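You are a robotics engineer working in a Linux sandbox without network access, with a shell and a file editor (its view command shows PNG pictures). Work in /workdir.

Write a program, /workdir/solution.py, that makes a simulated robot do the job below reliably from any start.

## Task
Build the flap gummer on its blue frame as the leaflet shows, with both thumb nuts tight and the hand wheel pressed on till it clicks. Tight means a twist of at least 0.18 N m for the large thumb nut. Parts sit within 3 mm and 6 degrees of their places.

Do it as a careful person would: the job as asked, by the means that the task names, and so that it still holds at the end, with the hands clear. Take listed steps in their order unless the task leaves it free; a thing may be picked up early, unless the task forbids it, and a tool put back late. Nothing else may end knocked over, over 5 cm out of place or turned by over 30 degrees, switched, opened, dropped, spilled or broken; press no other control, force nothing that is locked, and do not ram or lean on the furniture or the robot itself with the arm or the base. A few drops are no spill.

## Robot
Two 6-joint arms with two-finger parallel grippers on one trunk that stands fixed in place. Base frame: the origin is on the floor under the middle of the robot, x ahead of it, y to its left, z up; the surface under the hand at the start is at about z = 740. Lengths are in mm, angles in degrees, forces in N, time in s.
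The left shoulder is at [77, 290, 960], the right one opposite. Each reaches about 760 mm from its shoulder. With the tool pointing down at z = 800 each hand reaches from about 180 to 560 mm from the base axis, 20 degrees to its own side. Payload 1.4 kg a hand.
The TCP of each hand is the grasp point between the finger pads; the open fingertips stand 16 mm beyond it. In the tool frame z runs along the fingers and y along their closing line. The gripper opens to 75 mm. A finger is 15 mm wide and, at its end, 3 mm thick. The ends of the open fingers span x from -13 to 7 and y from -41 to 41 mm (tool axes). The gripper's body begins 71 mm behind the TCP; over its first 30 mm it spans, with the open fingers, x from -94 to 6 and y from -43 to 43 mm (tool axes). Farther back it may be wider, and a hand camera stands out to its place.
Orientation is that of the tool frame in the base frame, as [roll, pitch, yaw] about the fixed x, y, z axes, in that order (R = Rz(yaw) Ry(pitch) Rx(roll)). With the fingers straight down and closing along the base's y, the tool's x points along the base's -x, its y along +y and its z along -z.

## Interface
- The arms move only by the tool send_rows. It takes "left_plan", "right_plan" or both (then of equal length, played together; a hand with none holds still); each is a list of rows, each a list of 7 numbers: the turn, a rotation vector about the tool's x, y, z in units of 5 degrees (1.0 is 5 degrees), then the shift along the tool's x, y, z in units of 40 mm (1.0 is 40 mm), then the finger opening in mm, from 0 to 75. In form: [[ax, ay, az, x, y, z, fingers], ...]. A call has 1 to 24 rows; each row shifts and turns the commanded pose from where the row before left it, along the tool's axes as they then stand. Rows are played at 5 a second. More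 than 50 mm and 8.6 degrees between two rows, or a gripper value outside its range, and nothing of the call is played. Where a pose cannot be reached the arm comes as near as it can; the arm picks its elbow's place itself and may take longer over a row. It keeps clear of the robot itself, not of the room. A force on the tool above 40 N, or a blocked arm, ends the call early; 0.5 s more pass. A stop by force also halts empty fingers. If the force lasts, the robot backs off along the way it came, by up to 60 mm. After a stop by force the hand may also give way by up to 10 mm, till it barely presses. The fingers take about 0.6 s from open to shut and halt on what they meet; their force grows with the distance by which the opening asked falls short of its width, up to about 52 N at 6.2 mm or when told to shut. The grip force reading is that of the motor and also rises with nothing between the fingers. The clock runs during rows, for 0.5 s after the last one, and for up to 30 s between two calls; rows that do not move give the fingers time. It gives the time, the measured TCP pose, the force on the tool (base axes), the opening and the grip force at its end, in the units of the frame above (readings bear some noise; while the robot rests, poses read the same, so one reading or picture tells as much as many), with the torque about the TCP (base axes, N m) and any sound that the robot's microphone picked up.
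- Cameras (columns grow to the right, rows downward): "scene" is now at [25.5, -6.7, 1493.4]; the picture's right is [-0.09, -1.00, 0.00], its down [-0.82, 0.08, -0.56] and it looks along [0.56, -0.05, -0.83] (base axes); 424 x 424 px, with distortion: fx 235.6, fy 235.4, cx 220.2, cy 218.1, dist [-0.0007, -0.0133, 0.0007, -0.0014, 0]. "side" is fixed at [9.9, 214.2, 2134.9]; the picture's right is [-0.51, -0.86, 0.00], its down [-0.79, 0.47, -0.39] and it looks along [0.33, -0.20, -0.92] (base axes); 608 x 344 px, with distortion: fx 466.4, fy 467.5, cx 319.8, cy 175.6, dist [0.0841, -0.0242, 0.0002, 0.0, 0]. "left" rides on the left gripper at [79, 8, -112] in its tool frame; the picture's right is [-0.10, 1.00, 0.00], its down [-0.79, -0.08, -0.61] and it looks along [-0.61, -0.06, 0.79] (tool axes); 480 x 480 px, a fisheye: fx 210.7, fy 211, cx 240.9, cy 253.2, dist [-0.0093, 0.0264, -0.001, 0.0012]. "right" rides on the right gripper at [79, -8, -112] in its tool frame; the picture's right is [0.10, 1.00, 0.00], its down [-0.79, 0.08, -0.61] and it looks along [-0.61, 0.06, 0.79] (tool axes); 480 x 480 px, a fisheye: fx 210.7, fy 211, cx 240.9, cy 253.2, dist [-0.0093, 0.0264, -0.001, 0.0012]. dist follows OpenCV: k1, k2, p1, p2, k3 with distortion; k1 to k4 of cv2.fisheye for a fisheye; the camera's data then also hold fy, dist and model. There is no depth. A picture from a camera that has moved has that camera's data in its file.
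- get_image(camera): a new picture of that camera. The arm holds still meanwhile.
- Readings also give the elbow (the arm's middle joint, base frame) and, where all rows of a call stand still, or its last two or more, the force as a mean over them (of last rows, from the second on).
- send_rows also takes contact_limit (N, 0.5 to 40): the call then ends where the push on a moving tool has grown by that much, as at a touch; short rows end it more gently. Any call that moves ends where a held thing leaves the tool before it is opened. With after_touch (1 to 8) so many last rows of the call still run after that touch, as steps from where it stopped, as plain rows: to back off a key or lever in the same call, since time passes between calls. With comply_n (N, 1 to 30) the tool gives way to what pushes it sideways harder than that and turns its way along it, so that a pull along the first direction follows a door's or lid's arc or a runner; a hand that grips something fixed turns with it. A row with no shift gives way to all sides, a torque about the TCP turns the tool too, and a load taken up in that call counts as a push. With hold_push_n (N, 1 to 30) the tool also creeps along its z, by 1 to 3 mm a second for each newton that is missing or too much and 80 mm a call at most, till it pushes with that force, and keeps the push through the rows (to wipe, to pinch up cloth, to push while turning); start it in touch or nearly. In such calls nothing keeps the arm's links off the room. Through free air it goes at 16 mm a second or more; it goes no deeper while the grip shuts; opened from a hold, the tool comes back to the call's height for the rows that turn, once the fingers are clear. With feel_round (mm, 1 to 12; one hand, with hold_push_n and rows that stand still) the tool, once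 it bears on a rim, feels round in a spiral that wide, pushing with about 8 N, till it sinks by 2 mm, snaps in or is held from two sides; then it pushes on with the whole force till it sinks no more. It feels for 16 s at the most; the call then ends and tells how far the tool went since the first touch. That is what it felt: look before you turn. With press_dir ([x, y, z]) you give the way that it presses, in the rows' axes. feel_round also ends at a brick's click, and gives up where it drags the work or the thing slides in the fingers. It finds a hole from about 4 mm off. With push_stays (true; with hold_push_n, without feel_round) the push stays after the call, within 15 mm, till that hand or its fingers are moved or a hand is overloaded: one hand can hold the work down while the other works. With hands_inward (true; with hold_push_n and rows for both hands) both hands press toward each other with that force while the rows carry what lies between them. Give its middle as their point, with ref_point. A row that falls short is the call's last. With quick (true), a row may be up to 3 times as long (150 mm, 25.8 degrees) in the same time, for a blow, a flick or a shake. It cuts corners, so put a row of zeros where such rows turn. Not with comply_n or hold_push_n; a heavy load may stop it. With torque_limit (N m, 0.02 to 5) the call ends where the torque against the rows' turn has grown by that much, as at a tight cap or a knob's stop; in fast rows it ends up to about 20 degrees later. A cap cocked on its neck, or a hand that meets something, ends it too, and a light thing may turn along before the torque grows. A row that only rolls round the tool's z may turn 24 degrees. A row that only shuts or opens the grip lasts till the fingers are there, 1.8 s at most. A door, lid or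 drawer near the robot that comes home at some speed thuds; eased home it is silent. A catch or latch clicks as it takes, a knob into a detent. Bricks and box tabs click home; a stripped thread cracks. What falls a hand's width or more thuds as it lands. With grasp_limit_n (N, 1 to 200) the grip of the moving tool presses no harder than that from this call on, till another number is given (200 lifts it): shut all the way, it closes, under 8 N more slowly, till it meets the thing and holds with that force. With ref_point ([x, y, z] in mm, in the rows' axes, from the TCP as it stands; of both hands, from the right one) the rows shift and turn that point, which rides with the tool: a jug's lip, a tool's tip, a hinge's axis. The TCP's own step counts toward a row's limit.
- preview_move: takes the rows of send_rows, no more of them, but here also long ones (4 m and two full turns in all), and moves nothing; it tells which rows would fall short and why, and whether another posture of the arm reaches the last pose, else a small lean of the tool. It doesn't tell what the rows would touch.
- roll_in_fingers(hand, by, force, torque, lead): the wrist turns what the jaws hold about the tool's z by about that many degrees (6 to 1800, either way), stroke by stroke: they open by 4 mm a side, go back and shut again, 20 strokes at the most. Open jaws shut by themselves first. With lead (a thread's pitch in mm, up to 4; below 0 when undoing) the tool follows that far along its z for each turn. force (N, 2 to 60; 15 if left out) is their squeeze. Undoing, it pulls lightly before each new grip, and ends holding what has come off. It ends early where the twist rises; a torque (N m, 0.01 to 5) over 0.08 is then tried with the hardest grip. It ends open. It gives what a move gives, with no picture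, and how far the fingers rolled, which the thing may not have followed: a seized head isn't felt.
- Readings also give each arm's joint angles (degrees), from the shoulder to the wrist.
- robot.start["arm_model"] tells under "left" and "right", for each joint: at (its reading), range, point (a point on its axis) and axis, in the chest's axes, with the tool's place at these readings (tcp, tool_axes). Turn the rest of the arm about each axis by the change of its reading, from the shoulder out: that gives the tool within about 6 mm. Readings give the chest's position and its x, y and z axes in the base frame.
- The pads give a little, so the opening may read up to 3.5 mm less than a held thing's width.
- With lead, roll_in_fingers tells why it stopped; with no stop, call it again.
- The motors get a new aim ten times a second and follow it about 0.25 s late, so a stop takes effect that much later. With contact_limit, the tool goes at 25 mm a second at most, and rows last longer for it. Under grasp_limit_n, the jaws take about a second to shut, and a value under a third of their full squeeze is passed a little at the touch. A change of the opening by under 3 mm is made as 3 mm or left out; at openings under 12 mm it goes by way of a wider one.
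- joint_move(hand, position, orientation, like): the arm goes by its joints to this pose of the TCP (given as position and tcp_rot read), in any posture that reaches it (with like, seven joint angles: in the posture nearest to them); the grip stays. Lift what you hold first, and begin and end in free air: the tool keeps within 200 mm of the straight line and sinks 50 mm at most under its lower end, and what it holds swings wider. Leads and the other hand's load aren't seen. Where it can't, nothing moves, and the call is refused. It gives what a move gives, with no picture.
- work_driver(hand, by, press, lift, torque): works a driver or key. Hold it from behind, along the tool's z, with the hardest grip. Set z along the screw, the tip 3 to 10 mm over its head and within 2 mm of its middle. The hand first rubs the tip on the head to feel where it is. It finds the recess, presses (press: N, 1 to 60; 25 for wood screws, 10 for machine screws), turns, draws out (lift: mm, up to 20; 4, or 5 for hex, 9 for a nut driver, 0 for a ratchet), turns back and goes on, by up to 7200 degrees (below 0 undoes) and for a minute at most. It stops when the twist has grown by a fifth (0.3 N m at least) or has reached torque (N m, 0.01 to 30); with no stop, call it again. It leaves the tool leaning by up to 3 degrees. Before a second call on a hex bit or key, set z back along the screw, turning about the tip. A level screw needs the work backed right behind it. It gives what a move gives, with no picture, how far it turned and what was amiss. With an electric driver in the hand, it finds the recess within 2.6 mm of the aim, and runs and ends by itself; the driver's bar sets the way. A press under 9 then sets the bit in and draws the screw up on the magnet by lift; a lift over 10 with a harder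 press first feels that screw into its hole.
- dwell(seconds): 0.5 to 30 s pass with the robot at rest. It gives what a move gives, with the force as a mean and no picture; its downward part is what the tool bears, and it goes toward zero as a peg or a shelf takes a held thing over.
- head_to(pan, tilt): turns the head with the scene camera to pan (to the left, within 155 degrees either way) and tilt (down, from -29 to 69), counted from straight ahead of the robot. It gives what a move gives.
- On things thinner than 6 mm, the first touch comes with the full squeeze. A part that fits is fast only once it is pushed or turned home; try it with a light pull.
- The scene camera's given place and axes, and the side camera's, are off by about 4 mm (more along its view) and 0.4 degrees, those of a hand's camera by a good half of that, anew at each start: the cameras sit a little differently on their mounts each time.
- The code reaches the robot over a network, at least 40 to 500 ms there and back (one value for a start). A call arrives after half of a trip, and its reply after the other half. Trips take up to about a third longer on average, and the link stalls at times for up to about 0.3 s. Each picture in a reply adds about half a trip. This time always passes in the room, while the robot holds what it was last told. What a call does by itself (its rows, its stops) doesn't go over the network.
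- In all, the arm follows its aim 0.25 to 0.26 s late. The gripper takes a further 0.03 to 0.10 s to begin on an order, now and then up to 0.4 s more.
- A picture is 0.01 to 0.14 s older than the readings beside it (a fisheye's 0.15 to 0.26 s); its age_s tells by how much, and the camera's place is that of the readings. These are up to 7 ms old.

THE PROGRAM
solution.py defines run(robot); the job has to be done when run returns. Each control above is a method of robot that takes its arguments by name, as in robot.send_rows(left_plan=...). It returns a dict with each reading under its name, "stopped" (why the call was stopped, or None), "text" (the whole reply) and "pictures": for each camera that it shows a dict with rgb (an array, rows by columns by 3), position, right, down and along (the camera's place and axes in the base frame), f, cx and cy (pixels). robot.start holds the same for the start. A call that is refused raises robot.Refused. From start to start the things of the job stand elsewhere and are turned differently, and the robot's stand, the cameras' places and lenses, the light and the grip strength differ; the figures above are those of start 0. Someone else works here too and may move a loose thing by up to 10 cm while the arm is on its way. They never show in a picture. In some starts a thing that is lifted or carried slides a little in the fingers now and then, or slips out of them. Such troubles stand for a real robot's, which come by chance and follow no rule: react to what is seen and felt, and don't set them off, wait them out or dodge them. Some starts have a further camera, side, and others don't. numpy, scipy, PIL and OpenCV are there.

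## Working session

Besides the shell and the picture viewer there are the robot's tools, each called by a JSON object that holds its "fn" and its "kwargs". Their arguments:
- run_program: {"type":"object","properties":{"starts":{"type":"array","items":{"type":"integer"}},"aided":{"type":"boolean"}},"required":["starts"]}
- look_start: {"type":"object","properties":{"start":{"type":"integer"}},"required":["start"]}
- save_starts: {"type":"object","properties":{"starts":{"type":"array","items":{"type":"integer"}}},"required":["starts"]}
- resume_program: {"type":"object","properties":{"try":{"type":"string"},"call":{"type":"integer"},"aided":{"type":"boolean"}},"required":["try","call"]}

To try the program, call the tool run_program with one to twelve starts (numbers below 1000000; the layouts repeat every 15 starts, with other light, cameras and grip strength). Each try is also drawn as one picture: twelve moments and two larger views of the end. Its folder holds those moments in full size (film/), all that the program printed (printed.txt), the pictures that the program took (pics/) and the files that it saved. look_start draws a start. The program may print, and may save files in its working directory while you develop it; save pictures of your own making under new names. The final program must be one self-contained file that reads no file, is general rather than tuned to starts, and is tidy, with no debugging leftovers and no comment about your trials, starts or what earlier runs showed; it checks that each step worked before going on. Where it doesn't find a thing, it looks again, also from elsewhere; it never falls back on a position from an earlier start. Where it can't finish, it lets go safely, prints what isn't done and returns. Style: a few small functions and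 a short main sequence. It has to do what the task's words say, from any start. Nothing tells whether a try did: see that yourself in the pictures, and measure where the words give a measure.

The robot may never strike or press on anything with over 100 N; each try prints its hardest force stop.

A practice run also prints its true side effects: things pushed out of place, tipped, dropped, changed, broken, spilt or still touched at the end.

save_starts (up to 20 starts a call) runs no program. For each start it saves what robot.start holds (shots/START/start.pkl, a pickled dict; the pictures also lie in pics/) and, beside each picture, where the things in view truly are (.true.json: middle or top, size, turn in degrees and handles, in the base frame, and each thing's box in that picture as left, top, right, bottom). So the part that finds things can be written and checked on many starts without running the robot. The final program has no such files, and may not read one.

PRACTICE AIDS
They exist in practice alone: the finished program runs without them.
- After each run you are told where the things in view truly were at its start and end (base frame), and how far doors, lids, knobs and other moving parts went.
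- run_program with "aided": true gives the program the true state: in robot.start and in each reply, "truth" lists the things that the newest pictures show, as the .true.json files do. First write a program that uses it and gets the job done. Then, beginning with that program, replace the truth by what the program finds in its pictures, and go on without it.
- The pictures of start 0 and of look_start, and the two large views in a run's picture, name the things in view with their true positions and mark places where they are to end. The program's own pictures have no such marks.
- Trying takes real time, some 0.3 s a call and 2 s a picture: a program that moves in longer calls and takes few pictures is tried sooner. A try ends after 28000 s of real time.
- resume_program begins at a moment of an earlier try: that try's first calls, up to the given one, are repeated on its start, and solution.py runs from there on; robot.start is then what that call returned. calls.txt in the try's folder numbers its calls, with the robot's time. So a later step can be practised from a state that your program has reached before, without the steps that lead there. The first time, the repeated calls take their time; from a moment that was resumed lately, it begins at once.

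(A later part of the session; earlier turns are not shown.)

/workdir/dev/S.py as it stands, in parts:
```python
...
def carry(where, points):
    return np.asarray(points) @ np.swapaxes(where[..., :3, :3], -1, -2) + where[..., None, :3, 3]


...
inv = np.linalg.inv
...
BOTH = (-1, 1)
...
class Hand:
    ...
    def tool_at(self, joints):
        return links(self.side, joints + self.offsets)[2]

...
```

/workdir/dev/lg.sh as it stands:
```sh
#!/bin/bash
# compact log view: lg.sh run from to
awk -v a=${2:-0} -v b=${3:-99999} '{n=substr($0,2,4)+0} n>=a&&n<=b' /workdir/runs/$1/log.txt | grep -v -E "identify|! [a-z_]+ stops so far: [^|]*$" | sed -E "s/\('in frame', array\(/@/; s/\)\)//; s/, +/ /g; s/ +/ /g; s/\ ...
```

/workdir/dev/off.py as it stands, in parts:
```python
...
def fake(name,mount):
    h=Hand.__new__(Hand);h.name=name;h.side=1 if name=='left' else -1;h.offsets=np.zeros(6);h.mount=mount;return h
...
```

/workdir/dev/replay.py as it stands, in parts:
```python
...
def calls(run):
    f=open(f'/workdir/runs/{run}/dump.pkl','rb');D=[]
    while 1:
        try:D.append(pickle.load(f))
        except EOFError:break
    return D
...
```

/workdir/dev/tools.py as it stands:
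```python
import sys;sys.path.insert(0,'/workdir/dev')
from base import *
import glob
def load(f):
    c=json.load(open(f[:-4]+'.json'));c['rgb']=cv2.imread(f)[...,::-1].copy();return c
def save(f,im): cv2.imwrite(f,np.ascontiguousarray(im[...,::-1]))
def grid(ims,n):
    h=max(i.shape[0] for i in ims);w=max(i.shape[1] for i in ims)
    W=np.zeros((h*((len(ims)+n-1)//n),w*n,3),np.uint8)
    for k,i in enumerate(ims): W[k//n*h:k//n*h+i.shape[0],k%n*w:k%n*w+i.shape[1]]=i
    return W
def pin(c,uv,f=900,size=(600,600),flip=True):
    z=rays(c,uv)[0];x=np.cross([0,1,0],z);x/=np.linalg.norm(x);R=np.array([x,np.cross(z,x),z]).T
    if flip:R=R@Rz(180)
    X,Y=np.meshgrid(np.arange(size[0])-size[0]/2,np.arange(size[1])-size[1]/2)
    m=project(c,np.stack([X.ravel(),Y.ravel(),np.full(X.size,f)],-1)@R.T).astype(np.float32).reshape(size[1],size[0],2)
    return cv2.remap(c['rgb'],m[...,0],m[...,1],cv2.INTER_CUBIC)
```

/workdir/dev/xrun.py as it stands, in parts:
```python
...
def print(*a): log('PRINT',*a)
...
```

```bash
cd /workdir; grep -n "TROUBLE\|CHECKPOINT\|plan " runs/020_start37/log.txt | cut -c1-200 | tail -24
```

```text
30:[  84  160.2] CHECKPOINT frame
32:[  84  160.2] plan wiper 18.3 l w8.2 t10 c0 [370. 166.]>[532. 332.] q[  7.  56. -19. -41.   6.  24.] || l w8.2 t30 c0 [532. 332.]>[471. -23.] q[-32.  49. -16. -50. -20. -44.] 
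43:[ 105  218.6] plan nut 17.1 r w25 t0 c0 [419. -83.]>[ 364. -484.] q[-30.  43.  10. -55.   0. -15.] || r w25 t0 c0 [ 364. -484.]>[ 467. -115.] q[ 33.  40. -17. -25.   0.  96.] 
55:[ 127  267.2] plan trough 17.5 l w50 t0 c0 [438. 150.]>[408. 192.] q[-13.  43.   8. -46.   1.  15.] || l w50 t20 c0 [408. 192.]>[433. -29.] q[-38.  52. -16. -47. -12. -40.] 
57:[ 133  282.4] pick TROUBLE the trough is not where it was
66:[ 142  297.0] plan block 18.0 r w20.6 t30 c0 [541. -53.]>[ 412. -524.] q[-36.  39.  14. -66.  28.  63.] || r w20.6 t10 c0 [ 412. -524.]>[ 448. -118.] q[ 28.  39.  -8. -43.  -2. -18.] 
166:[ 258  543.5] CHECKPOINT 0
167:[ 258  543.5] plan block 10.1 r w20.6 t30 c0 [ 414. -523.]>[423.  53.] q[ 51.  47. -14. -56. -21. -46.] 
168:[ 258  543.5] plan block 10.3 r w20.6 t20 c0 [ 435. -444.]>[423.  53.] q[ 49.  54. -28. -41. -13. -46.] 
169:[ 258  543.5] plan block 10.9 r w20.6 t20 c0 [ 339. -348.]>[423.  53.] q[ 49.  54. -28. -41. -13. -46.] 
170:[ 258  543.5] plan block 24.2 r w26.6 t45 c3 [675. -80.]>[468. 164.] q[ 55.  62. -22. -85. -15. -19.] || l w20.6 t20 c0 [468. 164.]>[423.  53.] q[-33.  36.   4. -51.  12.  34.] 
233:[ 323  647.5] mount TROUBLE the block sticks on its way down
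240:[ 333  668.8] plan block 10.1 r w20.6 t30 c0 [ 415. -525.]>[424.  56.] q[ 52.  47. -13. -57. -21. -47.] 
241:[ 333  668.8] plan block 10.2 r w20.6 t20 c0 [ 435. -444.]>[424.  56.] q[ 49.  54. -27. -42. -13. -47.] 
242:[ 333  668.8] plan block 10.9 r w20.6 t20 c0 [ 339. -348.]>[424.  56.] q[ 49.  54. -27. -42. -13. -47.] 
243:[ 333  668.8] plan block 24.1 r w26.6 t45 c3 [675. -80.]>[468. 164.] q[ 55.  62. -22. -85. -15. -19.] || l w20.6 t20 c0 [468. 164.]>[424.  56.] q[-33.  36.   5. -52.  12.  33.] 
293:[ 402  771.5] mount TROUBLE the block sticks on its way down
300:[ 412  793.9] plan block 10.1 r w20.6 t30 c0 [ 422. -527.]>[427.  55.] q[ 51.  47. -13. -57. -21. -47.] 
301:[ 412  793.9] plan block 10.3 r w20.6 t20 c0 [ 435. -444.]>[427.  55.] q[ 49.  54. -28. -43. -13. -47.] 
302:[ 412  793.9] plan block 10.9 r w20.6 t20 c0 [ 339. -348.]>[427.  55.] q[ 49.  54. -28. -43. -13. -47.] 
303:[ 412  793.9] plan block 24.2 r w26.6 t45 c3 [675. -80.]>[468. 164.] q[ 55.  62. -22. -85. -15. -19.] || l w20.6 t20 c0 [468. 164.]>[427.  55.] q[-33.  37.   4. -52.  13.  32.] 
```

```bash
cd /workdir; N=80 W=200 dev/lg.sh 020_start37 258 333
```

```text
258 fit frame 0.54 moved [-1.1 -0.7 1.3 5 2.1 5.9] z 5.9 
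258 PULLED [413 -48 -101] want [399 -29 -91] got [408 -38 -89] pin off [9.6 -5.7]
258 choose_tow [408 -38 -89] > [408 -38 -89] n 0 cost 1 way [] 
258 CHECKPOINT 0
258 plan block 10.1 r w20.6 t30 c0 [414 -523]>[423 53] q[51 47 -14 -56 -21 -46] 
258 plan block 10.3 r w20.6 t20 c0 [435 -444]>[423 53] q[49 54 -28 -41 -13 -46] 
258 plan block 10.9 r w20.6 t20 c0 [339 -348]>[423 53] q[49 54 -28 -41 -13 -46] 
258 plan block 24.2 r w26.6 t45 c3 [675 -80]>[468 164] q[55 62 -22 -85 -15 -19] || l w20.6 t20 c0 [468 164]>[423 53] q[-33 36 4 -51 12 34] 
265 fit block 0.74 moved [0.5 -0.3 -1 0.2 2.2 1.6] z 1.6 
267 fit block 0.70 moved [-0.3 0 -1 0.1 -0.3 -0.8] z 0.8 
268 settle 0 calls left [0 0.3 -0.3 -1.2 -0.7 0.1]
269 grip 0 -> 20.2 57.6 z 31.4 F [-1.5 1.8 -0.1]
270 pick True 
274 fit block 0.70 moved [-1.8 -0.3 0 0 1 -0.7] @[-1.6 -0.2 -0.6 -90.7 16.6 133.8] TRUE [-90 18.2] foot 137 tilt 1
274 fit frame 0.56 moved [0.6 0.6 -0.4 -2.3 0.1 -3.3] z 2.5 
275 lower off [-0.2 0.2 0.2 -0.8 0.7 0.1] 
276 fit block 0.69 moved [-0.1 -0.1 0 0.1 0 -0] @[-0.3 0.1 -0.1 -90.8 16 113.2] TRUE [-89.1 17.1] foot 114 tilt 2
276 fit frame 0.58 moved [0.1 0 0.1 -1.4 -0.2 0] z 2.6 
277 settle 1 calls left [-0.1 -1.2 1 0.4 0.3 0]
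278 fit block 0.68 moved [0 0 -0.1 0 0.6 -0.2] @[-0.7 0.7 -1.1 -90.8 16.5 112.5] TRUE [-91.1 16.2] foot 114 tilt 2
278 fit frame 0.58 moved [-0.3 0 -0.1 0.1 -0.5 0.1] z 2.7 
278 settle 0 calls left [-0.1 -0.9 0.9 0.1 0 0]
279 dip 18.5 went 14.9 F [1.1 0.6 -0.6]
279 enter 
282 lower off [-0.2 -0.4 -0.1 -9.4 0.3 -10.9] 
283 fit block 0.28 moved [1.7 0 0.1 0 -0.4 0.4] @[2 0.1 0.3 -90.4 17.3 55.2] TRUE [-90.2 16.2] foot 57 tilt 2
283 fit block 0.59 moved [-2.3 0.2 0.4 0 3.1 0.3] @[-1.9 0.4 0.6 -90.4 25.9 55.1] TRUE [-90.2 16.2] foot 57 tilt 2
283 fit block 0.29 moved [0.9 0.1 0 -0.1 1.4 1.5] @[1.3 0.3 0.2 -90.4 14.2 56.3] TRUE [-90.2 16.2] foot 57 tilt 2
283 fit block 0.34 moved [-2.2 0 0 0.2 3.8 -2.8] @[-1.8 0.2 0.2 -90.2 21.6 47] TRUE [-90.2 16.2] foot 57 tilt 2
283 fit block 0.49 moved [-3.8 0 0.2 0 0.2 -0] @[8.5 0.2 0.3 -90.4 23.1 55.6] TRUE [-90.2 16.2] foot 57 tilt 2
283 fit block 0.33 moved [-8.5 0.1 0 0 0.9 -3.3] @[-20.1 0.2 0.3 -90.4 12.8 51.7] TRUE [-90.2 16.2] foot 57 tilt 2
283 fit frame 0.59 moved [0.1 0.2 -0.1 0.3 1.2 -1.3] z 1.3 
289 settle 6 calls left [0.1 -1.3 0.4 -7.2 -2.1 -2.3]
290 fit block 0.23 moved [-0.2 -0.2 -0.4 -0.7 -3.4 3.5] @[-1.5 -0.3 -0.8 -92.8 19.2 61.8] TRUE [-90.2 16.2] foot 58 tilt 2
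290 fit block 0.04 moved [0.3 0 0 0.1 -0.5 -0.7] @[-1 -0.1 -0.4 -92 27.1 57.3] TRUE [-90.2 16.2] foot 58 tilt 2
290 fit block 0.36 moved [0.6 -0.2 -0.1 -0.2 -2.9 1.9] @[-0.7 -0.3 -0.5 -92.3 14.7 60.2] TRUE [-90.2 16.2] foot 58 tilt 2
290 fit block 0.15 moved [0.8 -0.2 -0.3 -0.5 -3.8 -0.2] @[-0.5 -0.3 -0.7 -92.6 18.7 53.1] TRUE [-90.2 16.2] foot 58 tilt 2
290 fit block 0.15 moved [0.3 -0.2 -0.4 -0.7 -4.5 2.9] @[11 -0.4 -0.9 -92.8 22.5 62.7] TRUE [-90.2 16.2] foot 58 tilt 2
290 fit block 0.22 moved [-1 -0.1 0 0 0.7 2.5] @[-14.2 -0.1 -0.4 -92.1 18.6 59] TRUE [-90.2 16.2] foot 58 tilt 2
290 fit frame 0.59 moved [0.1 -0.1 0.2 -1.7 -1.7 1.3] z 2.6 
296 settle 6 calls left [-0.2 -1.2 0.5 -2.1 0.1 -1.5]
297 lower off [0.4 -1.4 -0.9 -10 0.2 -9.9] 
298 fit block 0.62 moved [1.3 -0.3 0.1 0.2 4 -1] @[2.7 -1.2 0.6 -89.5 22.9 53.7] TRUE [-90.2 16.2] foot 54 tilt 2
298 fit frame 0.60 moved [0 0.3 0 0.2 1 -1.5] z 1.2 
304 settle 6 calls left [-0.2 0.9 0.9 -4.7 -1.1 -2.2]
305 fit block 0.27 moved [-0.4 0.1 -0.1 -0.2 -4.9 -1.8] @[0.6 0.3 -1.1 -91.4 15.2 55.9] TRUE [-90.2 16.2] foot 57 tilt 1
305 fit block 0.38 moved [2.9 0 -0.1 -0.2 -8.2 2.4] @[3.9 0.2 -1 -91.4 16.8 60.1] TRUE [-90.2 16.2] foot 57 tilt 1
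305 fit block 0.38 moved [2.3 -0.1 -0.1 -0.2 -1.3 1.5] @[3.3 0 -1 -91.4 13.7 59.2] TRUE [-90.2 16.2] foot 57 tilt 1
305 fit block 0.37 moved [-1 -0.2 0 -0.2 -6 4.2] @[-0.1 0 -0.9 -91.4 14.1 56.8] TRUE [-90.2 16.2] foot 57 tilt 1
305 fit block 0.43 moved [-1.3 -0.6 0.1 -0.2 -9.2 4.6] @[11.6 -0.5 -1.1 -91.4 14.8 61.9] TRUE [-90.2 16.2] foot 57 tilt 1
305 fit block 0.29 moved [-1.6 0.1 -0.1 -0.2 -2.2 1.6] @[-12.7 0.4 -0.9 -91.4 13.2 59.1] TRUE [-90.2 16.2] foot 57 tilt 1
305 fit frame 0.59 moved [-0.2 -0.2 0.1 -0.9 -1.1 0.6] z 1.7 
311 settle 6 calls left [-0.9 0.7 -0.2 2.9 0.3 -1.1]
312 lower off [-0.2 -0.3 -0.1 -2.6 -0.3 -14.6] 
313 fit block 0.44 moved [-2.9 0 0 0.1 1.8 -0.7] @[-2.7 0.2 0.1 -89.4 14.3 54.3] TRUE [-90.2 16.2] foot 51 tilt 2
313 fit block 0.45 moved [-2.4 0 -0.1 0.1 -1 -1.9] @[-2.2 0.1 0.1 -89.4 16.5 53.1] TRUE [-90.2 16.2] foot 51 tilt 2
313 fit block 0.31 moved [2.6 0 -0.3 0.1 1.1 1.8] @[2.9 0.2 -0.1 -89.4 8.6 56.7] TRUE [-90.2 16.2] foot 51 tilt 2
313 fit block 0.39 moved [-2.4 -0.2 0.4 0 1.9 -0.1] @[-2.2 -0.1 0.5 -89.5 14.4 49.9] TRUE [-90.2 16.2] foot 51 tilt 2
313 fit block 0.50 moved [-5.1 -0.2 0.1 0.2 0.3 -1.5] @[7.1 -0.1 0 -89.3 17.1 53.3] TRUE [-90.2 16.2] foot 51 tilt 2
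313 fit block 0.35 moved [1 0 -0.3 0 -0.8 1.3] @[-10.7 0.1 0.1 -89.4 8.2 57.5] TRUE [-90.2 16.2] foot 51 tilt 2
313 fit frame 0.55 moved [0 0 0 1.4 0.1 -0.2] z 1.5 
319 settle 6 calls left [-2.8 3.9 -0.5 -1.1 -0.1 1.1]
320 fit block 0.42 moved [-5.2 0 0 0.3 -0.9 -3] @[-1.3 2.7 0.6 -89.9 15.8 51.9] TRUE [-90.2 16.2] foot 50 tilt 3
320 fit block 0.41 moved [4.1 -0.1 0.2 0.2 0.7 2.7] @[8 2.6 0.6 -89.9 22 58] TRUE [-90.2 16.2] foot 50 tilt 3
320 fit block 0.43 moved [-6.3 -0.1 0 0.3 1.4 -1.3] @[-2.4 2.6 0.6 -89.8 13 53.3] TRUE [-90.2 16.2] foot 50 tilt 3
320 fit block 0.43 moved [-5.7 0 0 0.3 0.2 0.9] @[-1.7 2.7 0.7 -90 17 50.9] TRUE [-90.2 16.2] foot 50 tilt 3
320 fit block 0.36 moved [-2.9 0.2 0 0.3 0.5 -0.5] @[13 2.9 0 -89.9 21.3 55.1] TRUE [-90.2 16.2] foot 50 tilt 3
320 fit block 0.35 moved [-12.3 -0.1 -0.1 0.2 -0.3 -2.9] @[-20.3 2.5 1.3 -90 11.5 52.6] TRUE [-90.2 16.2] foot 50 tilt 3
320 fit frame 0.54 moved [0 -0.2 -0.1 1.2 0.6 0.6] z 2.1 
323 settle 3 calls left [-0.8 0.6 -0.2 0.2 -0.1 1.4]
323 mount TROUBLE the block sticks on its way down
323 PRINT the block sticks on its way down; trying again
328 fit block 0.74 moved [-0.5 0.1 -0.3 0.1 -0.8 0.2] @[1.7 0.5 30 489.3 4.1 31] TRUE [487.8 -5.2] foot 32 tilt 1
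330 lower off [-0.1 -0.1 0.1 0.8 0.6 0.3] 
332 grip 36 -> 36.3 0.1 z 32.2 F [0.4 -0.1 -0.4]
333 set_down 
333 recover 
333 plan block 10.1 r w20.6 t30 c0 [415 -525]>[424 56] q[52 47 -13 -57 -21 -47] 
333 plan block 10.2 r w20.6 t20 c0 [435 -444]>[424 56] q[49 54 -27 -42 -13 -47] 
333 plan block 10.9 r w20.6 t20 c0 [339 -348]>[424 56] q[49 54 -27 -42 -13 -47] 
```

```bash
cd /workdir; cat dev/zoom.py | head -40; cat dev/show.py | head -60; ls runs/020_start37/pics | head -5; ls runs/020_start37/film | head -20
```

```text
# zoom.py RUN n... : fixed window around the fingers, with (O=1) or without overlays
from show import *
D,L=looks(sys.argv[1]);ims=[];R=int(os.environ.get('R',60));S_=int(os.environ.get('S',480))
for n in map(int,sys.argv[2:]):
    n=max(k for k in L if k<=n);v=mkview(*L[n]);F={d[7]:d for d in sorted((d for d in D if d[0]=="fit" and d[1]==n),key=lambda d:d[10])}
    k=os.environ.get('K');c=v.project(carry(inv(v.pose)@F[k][9],SHAPES[k].middle))[0] if k in F else v.project(carry(inv(v.hand.mount),[[0,0,14]]))[0]
    z=S_/2/R
    for items in ([[(SHAPES[k],d[9],[Thing(*t) for t in d[12]]) for k,d in F.items()]] if os.environ.get('O','1')=='1' else [[]] if os.environ.get('O')=='0' else [[],[(SHAPES[k],d[9],[Thing(*t) for t in d[12]]) for k,d in F.items()]]):
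        im=overlay(v,items,z)[::-1,::-1];im=cv2.getRectSubPix(np.ascontiguousarray(im),(S_,S_),tuple(float(x) for x in (c+.5)*z))[::-1,::-1].copy();cv2.putText(im,str(n),(5,20),0,.7,(255,255,0),2);ims.append(im)
save('/tmp/o.png',grid(ims,int(os.environ.get('G',3))))
# show.py RUN n... : overlays of the fits at these calls -> /tmp/o.png ; env C=0 no crop, K=kind
from replay import *
import sys,json,os
def looks(run):
    D=calls(run);pics=sorted((f for f in glob.glob(f'/workdir/runs/{run}/pics/*.png') if not os.path.basename(f).startswith('000')),key=lambda f:int(os.path.basename(f).split('_')[0]))
    L=[d for d in D if d[0]=='look'];pics=pics[len(pics)-len(L):] if len(pics)>len(L) else pics
    return D,{l[1]:(l,p) for l,p in zip(L,pics)}
def mkview(l,p,H={}):
    c=json.load(open(p[:-4]+'.json'));c['rgb']=cv2.imread(p)[...,::-1];c.setdefault('f',c.get('fx'));h=fake(l[2],l[6]);h.joints,h.gap,h.offsets=l[3:6];return View(c,h)
if __name__=='__main__':
    D,L=looks(sys.argv[1]);ims=[];size=int(os.environ.get('S',480))
    for n in map(int,sys.argv[2:]):
        n=max(k for k in L if k<=n);v=mkview(*L[n]);F={d[7]:d for d in D if d[0]=='fit' and d[1]==n and d[7]==os.environ.get('K',d[7])}
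        im=overlay(v,[(SHAPES[k],d[9],[Thing(*t) for t in d[12]]) for k,d in F.items()],size/480,os.environ.get('C','1')=='1',size).copy();cv2.putText(im,str(n),(5,20),0,.7,(255,255,0),2);ims.append(im)
    save('/tmp/o.png',grid(ims,int(os.environ.get('G',3))))
000_left.json
000_left.png
000_right.json
000_right.png
000_scene.json
00_0s.png
01_24s.png
02_62s.png
03_88s.png
04_121s.png
05_206s.png
06_292s.png
07_370s.png
08_461s.png
09_571s.png
10_785s.png
11_888s.png
```

```bash
cd /workdir; O=0 G=3 S=480 R=130 ./py dev/zoom.py 020_start37 278 283 313
```

```text
(no output)
```

View /tmp/o.png

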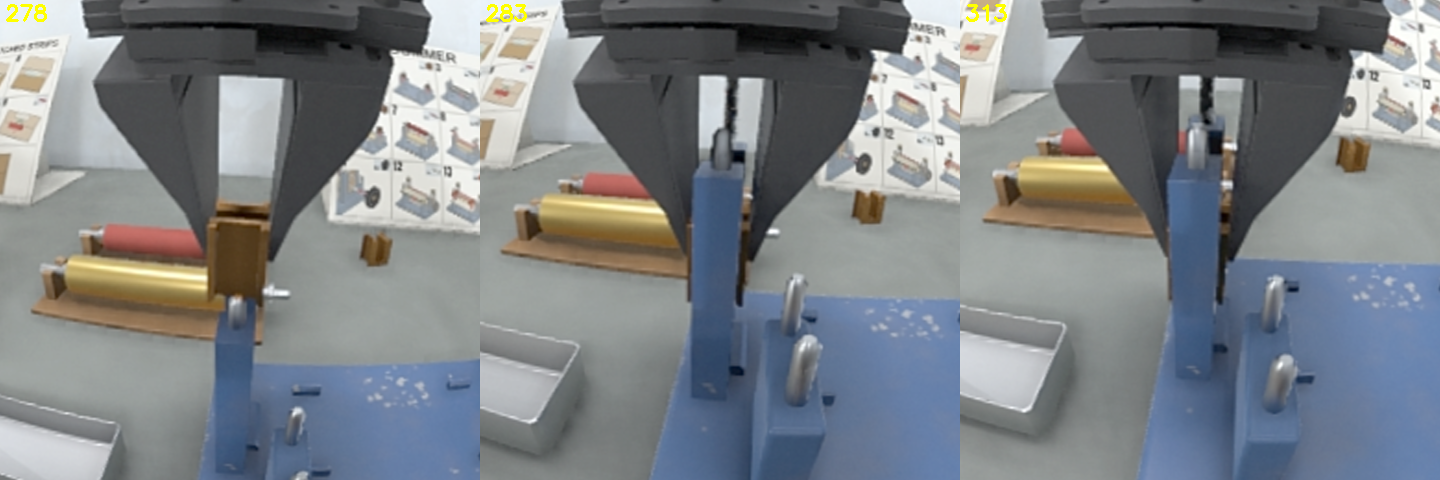

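```bash
cd /workdir; cat > dev/t_palm.py <<'E'
from show import *
run=sys.argv[1];D=calls(run)
for d in D:
    if d[0]=='fit' and d[7]=='frame' and d[1] in map(int,sys.argv[2:]):
        h=fake(d[2],d[6]);h.offsets=d[5];T=h.tool_at(d[3])
        print(d[1],carry(inv(T)@d[9],[(s*90,35.4,138) for s in BOTH]).round(1).tolist(), 'tool in frame',(inv(d[9])@T)[:3,3].round(1),'x',(inv(d[9])@T)[:3,0].round(2),'z',(inv(d[9])@T)[:3,2].round(2))
E
./py dev/t_palm.py 020_start37 283 290 298 305 313 320; cat dev/replay.py | head -40
```

```text
283 [[-49.7, -0.4, -28.7], [-49.2, -180.4, -30.7]] tool in frame [-90.6   8.8  87.1] x [ 0.   -0.84 -0.54] z [-0.01  0.54 -0.84]
290 [[-49.9, 0.3, -27.3], [-52.5, -179.7, -26.5]] tool in frame [-90.3   8.5  87.9] x [-0.01 -0.84 -0.55] z [ 0.    0.55 -0.84]
298 [[-53.0, -1.2, -28.6], [-50.7, -181.2, -27.7]] tool in frame [-90.3   8.6  84. ] x [ 0.01 -0.82 -0.58] z [ 0.01  0.58 -0.82]
305 [[-50.4, 1.7, -27.3], [-55.6, -178.2, -28.3]] tool in frame [-89.8   8.6  87.3] x [-0.03 -0.83 -0.55] z [-0.01  0.55 -0.83]
313 [[-44.3, 1.3, -42.9], [-46.3, -178.6, -46.8]] tool in frame [-90.1  10.5  81.5] x [-0.01 -0.93 -0.38] z [-0.02  0.38 -0.93]
320 [[-41.0, 5.0, -44.0], [-43.8, -174.5, -57.6]] tool in frame [-89.   10.9  82.9] x [-0.02 -0.95 -0.32] z [-0.08  0.32 -0.94]
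# reconstruct aims and joints from a run's dump
from off import *
def calls(run):
    f=open(f'/workdir/runs/{run}/dump.pkl','rb');D=[]
    while 1:
        try:D.append(pickle.load(f))
        except EOFError:break
    return D
def joints(r,name):
    h=Hand.__new__(Hand);h.name=name;h.side=1 if name=='left' else -1;h.heard='';h.read({**r,'text':''});return h.joints
def trace(run,name):
    side=1 if name=='left' else -1;cmd=None;out=[]
    for d in calls(run):
        if d[0]!='call' or d[2]=='get_image': continue
        _,n,fn,k,r=d;aims=[]
        if fn=='joint_move' and k['hand']==name:
            cmd=pose(Rotation.from_euler('xyz',k['orientation'],degrees=True).as_matrix(),k['position']);aims=[inverse(side,cmd)]
        elif fn=='send_rows' and name+'_plan' in k and cmd is not None:
            for row in k[name+'_plan']:
                cmd=cmd@nudge(np.array(row[:6])*[5,5,5,40,40,40]);aims.append(inverse(side,cmd))
        if aims: out.append((n,fn,np.array(aims),joints(r,name),r))
    return out
if __name__=='__main__':
    import sys
    T=trace(sys.argv[1],sys.argv[2]);lo,hi=int(sys.argv[3]),int(sys.argv[4])
    for (_,_,_,q0,_),(n,fn,A,q,r) in zip(T,T[1:]):
        if lo<=n<=hi: print(f'{n:4d} {len(A):2d} lead',(A[-2]-q0) if len(A)>1 else '','moved',q-q0,'rest',A[-1]-q)
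```

```bash
cd /workdir; ./py dev/replay.py 020_start37 right 279 283; ./py dev/replay.py 020_start37 right 350 362;  N=30 W=160 dev/lg.sh 020_start37 352 366 | grep -v "fit frame"; ./py - <<'E'
from replay import *
for d in calls('020_start37'):
    if d[0]=='call' and d[1] in (279,280,281,282,296,297,311,312): print(d[1],d[4]['right_force'],d[4]['right_wrist_torque'],d[4]['right_width'])
E
```

```text
 279 12 lead [ 0.03  3.45 -0.42 -0.02 -0.06 -0.02] moved [-0.02  1.88 -0.09 -0.39 -0.06  0.01] rest [ 0.05 -0.34 -0.33  0.37 -0.   -0.03]
 280  8 lead [ 0.6   1.85  3.96 -5.7  -1.37  0.95] moved [ 0.12  0.13  3.74 -4.71 -0.13  0.17] rest [ 0.   -0.2  -0.55  0.01 -0.02  0.11]
 281  9 lead [ 0.59  2.64  3.35 -5.49 -1.38  1.08] moved [ 0.08  1.09  2.18 -3.54 -0.02  0.38] rest [ 0.03 -0.37  0.4  -0.94 -0.14  0.03]
 282  9 lead [ 0.59  2.71  3.86 -6.3  -1.5   1.01] moved [-0.04  0.15  2.32 -3.38 -0.26  0.78] rest [ 0.15  0.65  0.76 -1.91 -0.02 -0.45]
 350  4 lead [-0.12 -0.62 -0.41 -1.8   1.57  0.19] moved [-0.15  0.05 -0.13 -0.43  0.37 -0.04] rest [ 0.03 -0.67 -0.28 -0.11  0.07  0.23]
 351  4 lead [-0.12 -0.62 -0.41  0.08  1.61  0.19] moved [-0.01 -0.03  0.07 -0.05  0.61  0.07] rest [-0.11 -0.59 -0.48  0.13 -0.14  0.12]
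 352  4 lead [-0.12 -0.62 -0.41  0.08 -1.43 -1.16] moved [-0.01 -0.08  0.09 -0.05 -0.08 -0.12] rest [-0.11 -0.55 -0.5   0.12 -0.28 -0.26]
 353  4 lead [-0.12 -0.62 -0.41  0.07 -1.58 -1.54] moved [ 0.07  0.1  -0.18  0.16 -0.32 -0.52] rest [-0.19 -0.72 -0.22 -0.09 -0.07 -0.06]
 354 12 lead [-0.12  3.61 -0.4   0.13 -0.1   0.03] moved [-0.15  1.79  0.09 -0.23  0.05  0.1 ] rest [ 0.03 -0.02 -0.49  0.36 -0.15 -0.08]
 355  8 lead [ 0.44  1.87  3.66 -5.88 -1.62  1.11] moved [ 0.1   0.13  3.65 -4.69 -0.19  0.22] rest [-0.09 -0.11 -0.59  0.16 -0.25 -0.11]
 356  9 lead [ 0.56  2.86  2.98 -5.66 -1.74  0.02] moved [ 0.15  0.17  2.24 -3.13  0.05  0.17] rest [-0.02  0.84  0.13 -1.17 -0.61 -0.15]
 357 10 lead [ 0.56  4.03  3.24 -6.85 -2.12  0.02] moved [ 0.17  0.13  1.8  -2.52 -0.58  0.33] rest [-0.04  2.06  0.85 -2.96 -0.36 -0.3 ]
 359  4 lead [ 2.43 -0.62 -0.4   2.97 -5.63 -3.16] moved [ 1.04  0.03 -0.29  0.6  -2.38 -1.44] rest [ 0.96 -0.65 -0.11  1.01 -2.07 -0.72]
 360  4 lead [ 1.4  -0.62 -0.4   3.23 -2.64 -0.2 ] moved [ 0.01 -0.04  0.06 -0.04 -0.06  0.15] rest [ 0.79 -0.58 -0.46  1.6  -1.08 -0.35]
 361  4 lead [ 1.56 -0.62 -0.4   3.74 -2.95 -0.2 ] moved [ 0.1   0.   -0.02  0.03 -0.26  0.18] rest [ 0.87 -0.62 -0.38  1.73 -0.92 -0.37]
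 362  4 lead [ 1.38 -0.62 -0.4   3.93 -0.7  -0.2 ] moved [ 0.    0.01 -0.05  0.03  0.02  0.16] rest [ 0.79 -0.63 -0.35  1.92 -0.72 -0.36]
353 settle 4 calls left [-0.3 -1.1 0.5 0.3 0 0]
354 dip 20.4 went 15.4 F [-0.4 -2.1 -2.0]
354 enter 
357 lower off [-0.7 -0.4 0.1 -14.1 0.4 -21.3] 
358 fit block 0.33 moved [1.4 -0.2 -0.3 0 -1.1 0.8] @[1.8 0.5 0 -90.5 15.1 66.8] TRUE [-90.2 16.2] foot 68 tilt 2
358 fit block 0.44 moved [-0.8 -0.1 0 0.2 2.6 -2] @[-0.4 0.6 0.3 -90.4 23.8 64.1] TRUE [-90.2 16.2] foot 68 tilt 2
358 fit block 0.36 moved [-0.3 -0.1 -0.2 0 1.8 1.6] @[0 0.5 0.1 -90.4 13 67.6] TRUE [-90.2 16.2] foot 68 tilt 2
358 fit block 0.42 moved [-5.2 -0.5 0.5 0.2 7.1 -2.6] @[-4.8 0.2 0.8 -90.4 23.3 58.5] TRUE [-90.2 16.2] foot 68 tilt 2
358 fit block 0.33 moved [-6.9 -0.1 -0.1 0.1 0 -1.8] @[5.5 0.6 0 -90.4 21.7 65.1] TRUE [-90.2 16.2] foot 68 tilt 2
358 fit block 0.31 moved [3.7 -0.1 -0.3 0 -1.1 1.2] @[-8 0.6 0.1 -90.5 10.2 67.8] TRUE [-90.2 16.2] foot 68 tilt 2
364 settle 6 calls left [1.1 1.4 0.7 -5.8 -1.4 -1]
365 fit block 0.31 moved [5.2 -0.1 -0.2 -0.2 -5.8 1.4] @[6.7 -1.2 -0.9 -91.7 15.4 69.4] TRUE [-90.2 16.2] foot 69 tilt 2
365 fit block 0.25 moved [3.2 -0.1 0 -0.1 -0.9 2.4] @[4.6 -1.2 -0.6 -91.5 25.3 70.6] TRUE [-90.2 16.2] foot 69 tilt 2
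365 fit block 0.33 moved [1.3 -0.2 -0.1 -0.3 -4.1 2.6] @[2.7 -1.3 -0.8 -91.8 12.1 70.5] TRUE [-90.2 16.2] foot 69 tilt 2
365 fit block 0.24 moved [-2.1 -0.1 -0.1 -0.1 -3.1 2.3] @[-0.7 -1.1 -0.8 -91.5 18.2 65.4] TRUE [-90.2 16.2] foot 69 tilt 2
365 fit block 0.28 moved [1.3 -0.7 0.1 -0.2 -8.9 6.1] @[14.7 -1.9 -0.7 -91.8 16.4 74.5] TRUE [-90.2 16.2] foot 69 tilt 2
365 fit block 0.35 moved [0.9 0 -0.2 -0.2 -2.6 -0.4] @[-9.7 -1 -0.9 -91.7 12.9 66.8] TRUE [-90.2 16.2] foot 69 tilt 2
279 [1.1, 0.6, -0.6] [0.01, -0.06, 0.01] 20.2
280 [-0.8, -0.9, -1.0] [0.07, -0.03, 0.01] 20.2
281 [1.7, 1.2, 0.7] [-0.06, 0.05, 0.01] 20.2
282 [-1.3, -1.6, 2.9] [-0.03, 0.29, -0.02] 20.2
296 [1.8, 0.4, -0.8] [0.03, 0.07, 0.06] 20.2
297 [0.0, -1.2, 2.8] [-0.09, 0.37, 0.0] 20.2
311 [-1.0, -1.8, -2.2] [0.08, -0.2, 0.1] 20.2
312 [-2.7, -2.9, 0.9] [0.05, -0.41, 0.1] 20.2
```

```bash
cd /workdir; N=12 W=160 dev/lg.sh 020_start30 121 146; N=10 W=160 dev/lg.sh 020_start30 167 180 | grep -v plan;  N=60 W=160 dev/lg.sh 020_start30 262 360 | grep -v "plan\|PRINT"
```

```text
121 set_down 
121 plan trough 43.2 r w50 t50 c5 [486 271]>[484 -672] q[-55 50 6 -90 37 45] || r w50 t50 c0 [484 -672]>[461 188] q[44 68 -35 -73 31 35] 
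128 fit trough 0.49 moved [-0.9 -0.8 0.2 2.1 -7.3 4.8] z 4.8 
130 fit trough 0.53 moved [0.5 0.1 -0.8 -0.3 -0.3 2.3] z 7.1 
134 settle 3 calls left [-0.5 3.1 0.8 -4.5 -7.5 -8.9]
135 grip 0 -> 2.6 52.0 z 33.4 F [-4.4 -4.8 0.7]
135 pick TROUBLE the fingers did not get the trough
135 PRINT the fingers did not get the trough; trying again
136 grip 0 -> 2.6 51.7 z 33.6 F [-2.0 -1.9 0.8]
137 grip 23 -> 22.6 0.1 z 33.5 F [-0.2 1.0 -0.4]
170 fit trough 0.21 moved [-0.3 0.4 -5.9 -0.3 23.2 -1.6] z -1.6 
170 pick TROUBLE the trough is not where it was
170 PRINT the trough is not where it was; trying again
171 grip 75 -> 75.0 0.1 z 94.3 F [-0.7 0.3 -0.7]
172 grip 75 -> 75.0 0.0 z 94.2 F [-0.2 0.4 -0.5]
180 search 21 missing [] offsets [0.7 0.1 -0.9 2 -0.3 -3.2] [-0.5 -0.1 -0.5 0.9 1.8 -2.1] 
180 recover 
180 PULL left pin [90 35.4 123] by [-57.8 55.4] z [11.3 -42.2 -36.6] y [55.1 14.8 0] q [-20.6 42.8 -8.7 -69.6 -38.6 -39.5]
262 fit cap 0.80 moved [-0.4 -0.2 0.3 1 -0.1 1.2] z 6.1 
264 settle 1 calls left [-0.3 -0.4 0.4 0.3 -1.3 0]
265 dip 15.2 went 5.0 F [-3.7 4.6 2.8]
265 along sight 2.2
266 grip 0 -> 21.0 52.0 z 25.8 F [-0.7 -0.1 0.1]
267 pick True 
271 fit cap 0.67 moved [-1.3 -0.3 0 -0.2 -2.5 -0] @[1.5 -0.2 -83.8 -275.7 -69.6 21.2] TRUE [-282.5 -67] foot 23 tilt 2
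272 lower off [0 -0.6 0.7 -9 -0.2 -14.2] 
274 grip 37 -> 37.0 0.1 z 41.0 F [1.2 -0.7 0.0]
275 set_down 
278 fit cap 0.33 moved [0 0 -0.7 1.5 20 -0.3] z -0.3 
278 pick TROUBLE the cap is not where it was
279 grip 75 -> 75.0 0.1 z 85.8 F [-0.2 -0.1 -1.4]
280 grip 75 -> 75.0 0.1 z 85.9 F [0.4 -0.7 -0.3]
287 search 21 missing [] offsets [0.7 0.1 -0.9 2 -0.3 -3.2] [-0.5 -0.1 -0.5 0.9 1.8 -2.1] 
287 recover 
290 fit cap 0.54 moved [-0.2 -0.3 -13 -1.3 -0.3 1.9] z 1.9 
290 pick False 
290 GAVE UP 8 the cap could not be fitted
290 CHECKPOINT 10
297 fit buffer 0.85 moved [0 -0.1 0 0.6 -0.1 -0.5] z -0.5 
299 fit buffer 0.02 moved [0.1 -0.1 0 -0.4 -0.7 1.9] z 1.4 
299 pick TROUBLE the buffer is not where it was
300 grip 54 -> 54.1 0.0 z 30.2 F [-0.3 0.2 -0.1]
301 grip 74 -> 73.9 0.0 z 30.3 F [-1.6 -0.8 -0.5]
309 search 21 missing [] offsets [0.7 0.1 -0.9 2 -0.3 -3.2] [-0.5 -0.1 -0.5 0.9 1.8 -2.1] 
309 recover 
312 fit buffer 0.89 moved [0 0.4 0 -1.8 0.4 1.3] z 1.3 
314 fit buffer 0.83 moved [0.3 0.1 0 0 0.9 0.5] z 1.8 
315 settle 0 calls left [0.1 -0.6 0.3 1.4 0.6 0]
316 dip 14.5 went 5.7 F [-3.9 -0.2 3.4]
316 along sight 0.8
317 ! send_rows stopped in row 4 (right hand): the held thing left the tool; the commanded pose is now the measured one
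319 grip 15 -> 12.5 42.0 z 20.4 F [-0.2 0.2 -0.2]
319 pick TROUBLE the fingers did not get the buffer
320 grip 15 -> 12.5 42.1 z 20.3 F [-0.7 -0.4 0.1]
321 grip 32 -> 32.5 0.1 z 20.1 F [-1.4 0.3 -0.1]
328 search 21 missing [] offsets [0.7 0.1 -0.9 2 -0.3 -3.2] [-0.5 -0.1 -0.5 0.9 1.8 -2.1] 
328 recover 
331 fit buffer 0.87 moved [0.2 0.2 0 -0.4 0 1] z 1.0 
333 fit buffer 0.84 moved [0 0 0 -0.3 -0.2 1] z 2.0 
335 settle 1 calls left [-0.1 0 0 -1 -0.1 0]
336 dip 13.2 went 4.0 F [-0.4 -0.7 2.8]
336 along sight 1.2
337 ! send_rows stopped in row 4 (right hand): the held thing left the tool; the commanded pose is now the measured one
338 pick TROUBLE the right arm was stopped: stopped in row 4 (right hand): the held thing left the tool; the commanded pose is now the measured one
```

```bash
cd /workdir; C=0 G=4 S=420 ./py dev/show.py 020_start30 131 133 170 278 299 315 317 335
```

```text
(no output)
```

View /tmp/o.png

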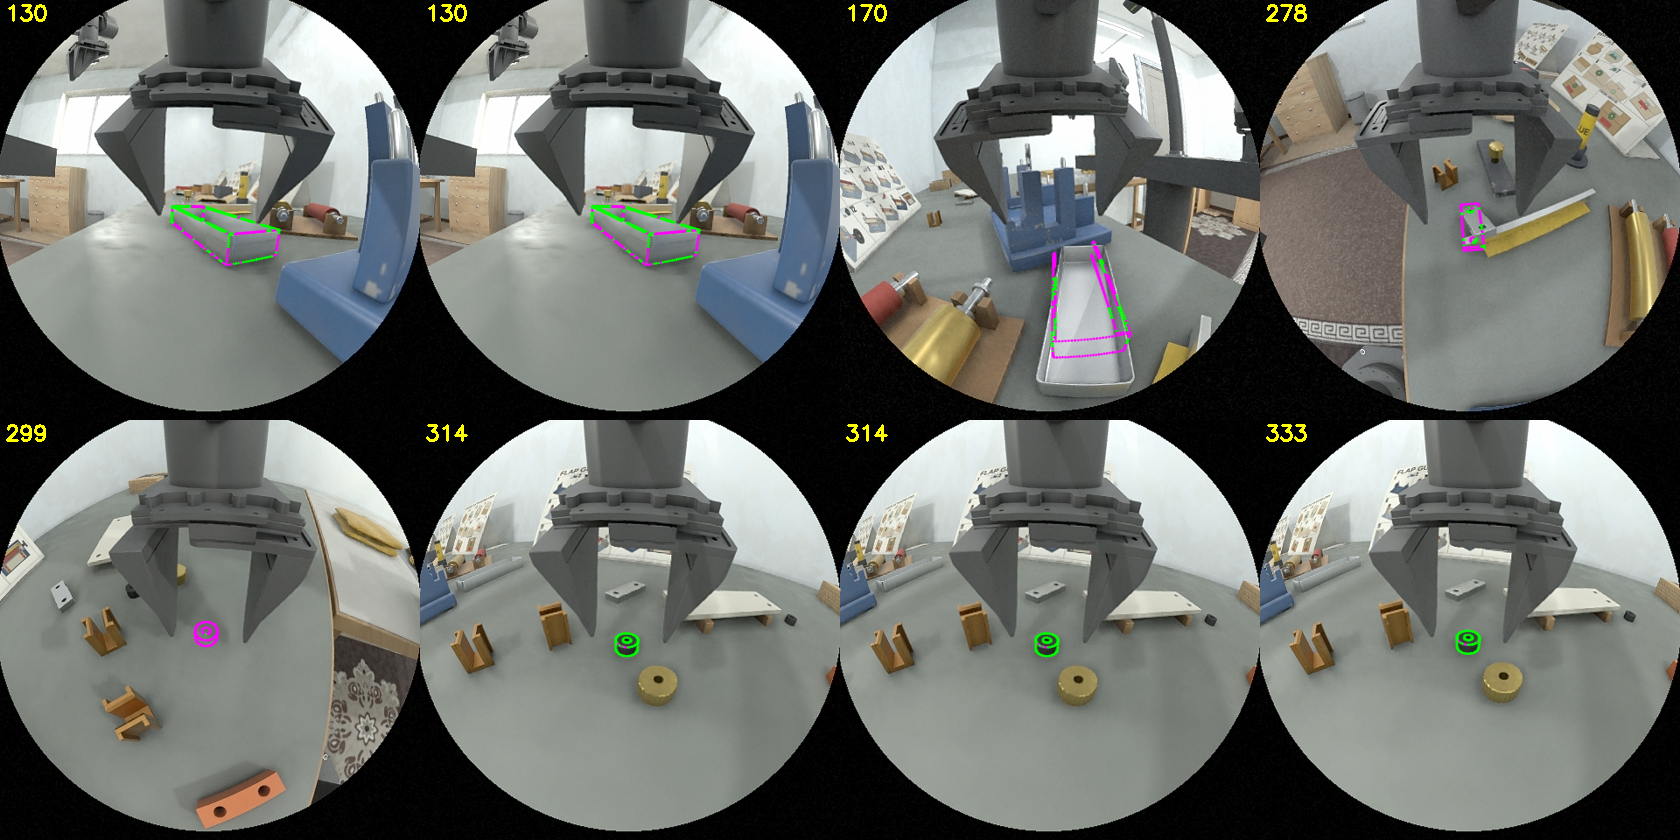

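```bash
cd /workdir; ./py - <<'E'
from replay import *
for run,ns in (('020_start30',(316,317,318,319,320,336,337,338,339)),):
  for d in calls(run):
    if d[0]=='call' and d[1] in ns: print(d[1],d[2],[r[6] for r in d[3].get('right_plan',[])],d[4]['right_width'],d[4]['right_grip_force'],d[4]['right_position'],d[4]['time'],d[4]['stopped'])
E
grep -h "grip 15" runs/020*/log.txt runs/019*/log.txt | cut -c1-100; grep -h -B1 -A3 "left the tool" runs/020_start{69,32,38}/log.txt | cut -c1-130 | head -30
```

```text
316 send_rows [54.0, 54.0, 54.0, 54.0, 54.0, 54.0, 54.0, 54.0, 54.0, 54.0, 54.0] 54.1 0.1 [555.2, -220.8, 757.2] 646.2 None
317 send_rows [15.0, 15.0, 15.0, 15.0] 12.5 42.2 [555.6, -221.1, 758.0] 647.5 stopped in row 4 (right hand): the held thing left the tool; the commanded pose is now the measured one
318 joint_move [] 12.5 42.0 [555.7, -221.3, 758.0] 648.3 None
319 send_rows [15.0, 15.0, 15.0, 15.0] 12.5 42.0 [555.6, -220.8, 758.0] 649.7 None
320 send_rows [15.0, 15.0, 15.0] 12.5 42.1 [555.7, -220.7, 758.1] 651.0 None
336 send_rows [54.0, 54.0, 54.0, 54.0, 54.0, 54.0, 54.0, 54.0, 54.0, 54.0, 54.0] 54.1 0.0 [557.0, -220.0, 757.8] 676.9 None
337 send_rows [15.0, 15.0, 15.0, 15.0] 13.4 15.0 [557.2, -219.8, 758.3] 678.2 stopped in row 4 (right hand): the held thing left the tool; the commanded pose is now the measured one
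338 joint_move [] 15.7 3.1 [557.2, -220.1, 758.3] 679.5 None
339 send_rows [15.0, 15.0, 15.0] 13.9 4.5 [557.1, -219.9, 758.1] 680.3 stopped in row 2 (right hand): the held thing left the tool; the commanded pose is now the measured one
[ 319  649.7]    grip 15 -> 12.5 42.0 z 20.4 F [-0.2, 0.2, -0.2]
[ 320  651.0]    grip 15 -> 12.5 42.1 z 20.3 F [-0.7, -0.4, 0.1]
[ 341  682.8]    grip 15 -> 15.7 8.4 z 20.4 F [-1.6, 0.2, -0.7]
[ 360  712.9]    grip 15 -> 12.5 41.3 z 20.6 F [-0.1, -0.9, -1.1]
[ 361  714.1]    grip 15 -> 12.5 41.7 z 20.8 F [0.5, 0.3, -0.1]
[ 101  196.1]    grip 15 -> 16.2 6.5 z 21.1 F [-0.6, -1.1, -0.3]
[ 177  352.5]    grip 15 -> 15.8 4.5 z 19.0 F [-0.5, -1.2, -0.7]
[ 266  528.7]    grip 15 -> 16.1 8.0 z 20.9 F [-0.3, 1.2, -0.3]
[ 100  189.9]    grip 15 -> 14.6 10.9 z 19.9 F [-1.4, -1.2, 0.4]
[ 129  276.0]    grip 15 -> 15.6 4.6 z 18.8 F [0.3, -0.8, 0.2]
[ 108  248.2]    grip 15 -> 15.9 4.9 z 22.4 F [-2.2, 1.8, -0.5]
[ 346  588.2]    grip 15 -> 16.3 7.9 z 20.3 F [0.7, 0.6, 0.2]
[ 210  401.2]    grip 15 -> 15.5 4.4 z 18.3 F [0.1, 1.1, 0.1]
[ 301  555.9]    grip 15 -> 15.9 7.1 z 17.8 F [-2.1, -0.3, 0.0]
[ 215  436.8]    grip 15 -> 16.1 8.1 z 18.6 F [-0.4, -0.1, -0.1]
[ 246  499.2]    grip 15 -> 14.7 9.5 z 20.4 F [-1.0, 0.0, -0.6]
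[ 270  556.4]    grip 15 -> 15.7 4.8 z 20.2 F [0.1, 0.2, 0.6]
[ 177  308.2]    grip 15 -> 15.9 6.5 z 21.4 F [0.1, -0.1, -0.3]
[ 105  207.7] pick True 
[ 106  210.4]    ! send_rows heard: thud | stopped in row 7 (left hand): the held thing left the tool; the commanded pose is now t
[ 107  211.2] mount TROUBLE the left arm was stopped: stopped in row 7 (left hand): the held thing left the tool; the commanded po
[ 107  211.2] PRINT the left arm was stopped: stopped in row 7 (left hand): the held thing left the tool; the commanded pose is no
[ 108  212.5]    grip 0 -> 0.0 41.5 z 189.4 F [1.5, 0.2, 0.5]
[ 109  213.7]    grip 20 -> 20.0 0.1 z 189.3 F [1.0, 0.8, -0.2]
[ 116  226.2] identify cap [409. 213.] 0.60 
```

```bash
cd /workdir; ./py - <<'E'
from replay import *
for d in calls('020_start30'):
    if d[0]=='world': print(d[1],[(k,p[:2,3].round().tolist(),round(float(np.degrees(np.arctan2(p[1,0],p[0,0]))))) for k,p,on in d[2] if k in('wiper','cap','trough')])
E
N=12 W=160 dev/lg.sh 020_start30 104 121;  cat dev/off.py | head -30; ls runs/020_start30
```

```text
87 [('cap', [659.0, -176.0], 71), ('wiper', [391.0, 342.0], -96), ('cap', [516.0, -344.0], 159), ('trough', [486.0, 271.0], 107)]
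147 [('cap', [659.0, -176.0], 71), ('wiper', [527.0, 428.0], 30), ('cap', [516.0, -344.0], 159), ('trough', [511.0, 263.0], 77)]
180 [('cap', [659.0, -176.0], 71), ('wiper', [527.0, 428.0], 30), ('cap', [516.0, -344.0], 159), ('trough', [500.0, 302.0], 64)]
287 [('cap', [659.0, -176.0], 71), ('wiper', [527.0, 428.0], 30), ('trough', [657.0, 127.0], 0), ('cap', [430.0, 467.0], 31)]
309 [('cap', [659.0, -176.0], 71), ('wiper', [527.0, 428.0], 30), ('trough', [657.0, 127.0], 0), ('cap', [429.0, 466.0], 18)]
328 [('cap', [659.0, -176.0], 71), ('wiper', [527.0, 428.0], 30), ('trough', [657.0, 127.0], 0), ('cap', [429.0, 466.0], 18)]
349 [('cap', [659.0, -176.0], 71), ('wiper', [527.0, 428.0], 30), ('trough', [657.0, 127.0], 0), ('cap', [429.0, 466.0], 18)]
369 [('cap', [659.0, -176.0], 71), ('wiper', [527.0, 428.0], 30), ('trough', [657.0, 127.0], 0), ('cap', [429.0, 466.0], 18)]
107 fit wiper 0.88 moved [-1.3 -0.4 -0.1 1.1 0.1 -2.6] z -2.6 
107 fit wiper 0.48 moved [-0.3 3.4 179.9 1.9 -25.3 -7.7] z -7.7 
109 fit wiper 0.86 moved [-0.3 -0.4 0.1 0.1 1 0.3] z -2.3 
110 settle 0 calls left [0.1 -0.3 -0.1 1.2 -0.5 0.6]
111 grip 0 -> 7.4 52.2 z 26.7 F [-0.2 0.5 0.4]
112 pick True 
116 fit wiper 0.78 moved [0.1 -1.8 0.2 0.6 0 2.2] @[2.1 -1.4 114.2 -388 -10.9 34.3] TRUE [-375.6 -3.9] foot 31 tilt 1
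118 lower off [0 -0.1 0 -0.5 -0.7 -2] 
120 grip 23 -> 23.4 0.0 z 28.6 F [-2.8 -1.2 0.2]
121 set_down 
121 plan trough 43.2 r w50 t50 c5 [486 271]>[484 -672] q[-55 50 6 -90 37 45] || r w50 t50 c0 [484 -672]>[461 188] q[44 68 -35 -73 31 35] 
from S import *
import pickle,time,glob
from tools import save,grid
np.set_printoptions(precision=2,suppress=True,linewidth=200)
NM={'gummer frame':'frame','bearing block':'block','brass gumming roller':'brass roller','red pressure roller':'red roller','paste trough':'trough','wiper bar':'wiper','feed table':'table','guide fence':'fence','cap plate':'cap','rubber buffer':'buffer','large thumb nut':'nut','hand wheel':'wheel'}
def fake(name,mount):
    h=Hand.__new__(Hand);h.name=name;h.side=1 if name=='left' else -1;h.offsets=np.zeros(6);h.mount=mount;return h
def load(s):
    log,_,tr=pickle.load(open(f'/workdir/runs/007_start{s}/log.pkl','rb'));H={};V=[];th={}
    for e in log:
        h=H.setdefault(e['hand'],fake(e['hand'],e['mount']));h.joints,h.gap=e['q'],e['gap'];V.append(View(e['pic'],h));V[-1].raw=e['pic']['rgb']
        for t in e['truth']: th[(t['name'],round(t['centre'][0]/9),round(t['centre'][1]/9))]=t
    return H,V,[(NM.get(t['name'],t['name']),np.array(t['centre']),t['yaw']) for t in th.values()]
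def overlay(view,items,zoom=1,crop=False,size=500):
    im=(255*np.clip(view.rgb*view.white/255,0,1)**.7).astype(np.uint8);E=[]
    for shape,where,others in items:
        try: e=Edges(view,shape,where,others,1500)
        except Trouble: continue
        e.search(3);E.append((e.pixels,e.match(np.zeros(len(e.pixels)),1)[1]))
    lo=np.zeros(2,int)
    if crop and E:
        uv=np.vstack([e[0] for e in E]);lo=np.maximum(uv.min(0)-15,0).astype(int);hi=np.minimum(uv.max(0)+15,479).astype(int);im=im[lo[1]:hi[1],lo[0]:hi[0]];zoom=size/max(hi-lo)
    im=cv2.resize(im,None,fx=zoom,fy=zoom,interpolation=cv2.INTER_CUBIC)
    for uv,w in E:
        for p,k in zip((uv-lo+.5)*zoom-.5,w): cv2.circle(im,(int(p[0]*8),int(p[1]*8)),5,(0,255,0) if k>.2 else (255,0,255),-1,cv2.LINE_AA,3)
    return im[::-1,::-1]
calls.txt
dump.pkl
film
film.png
log.txt
pics
printed.txt
solution.py
```

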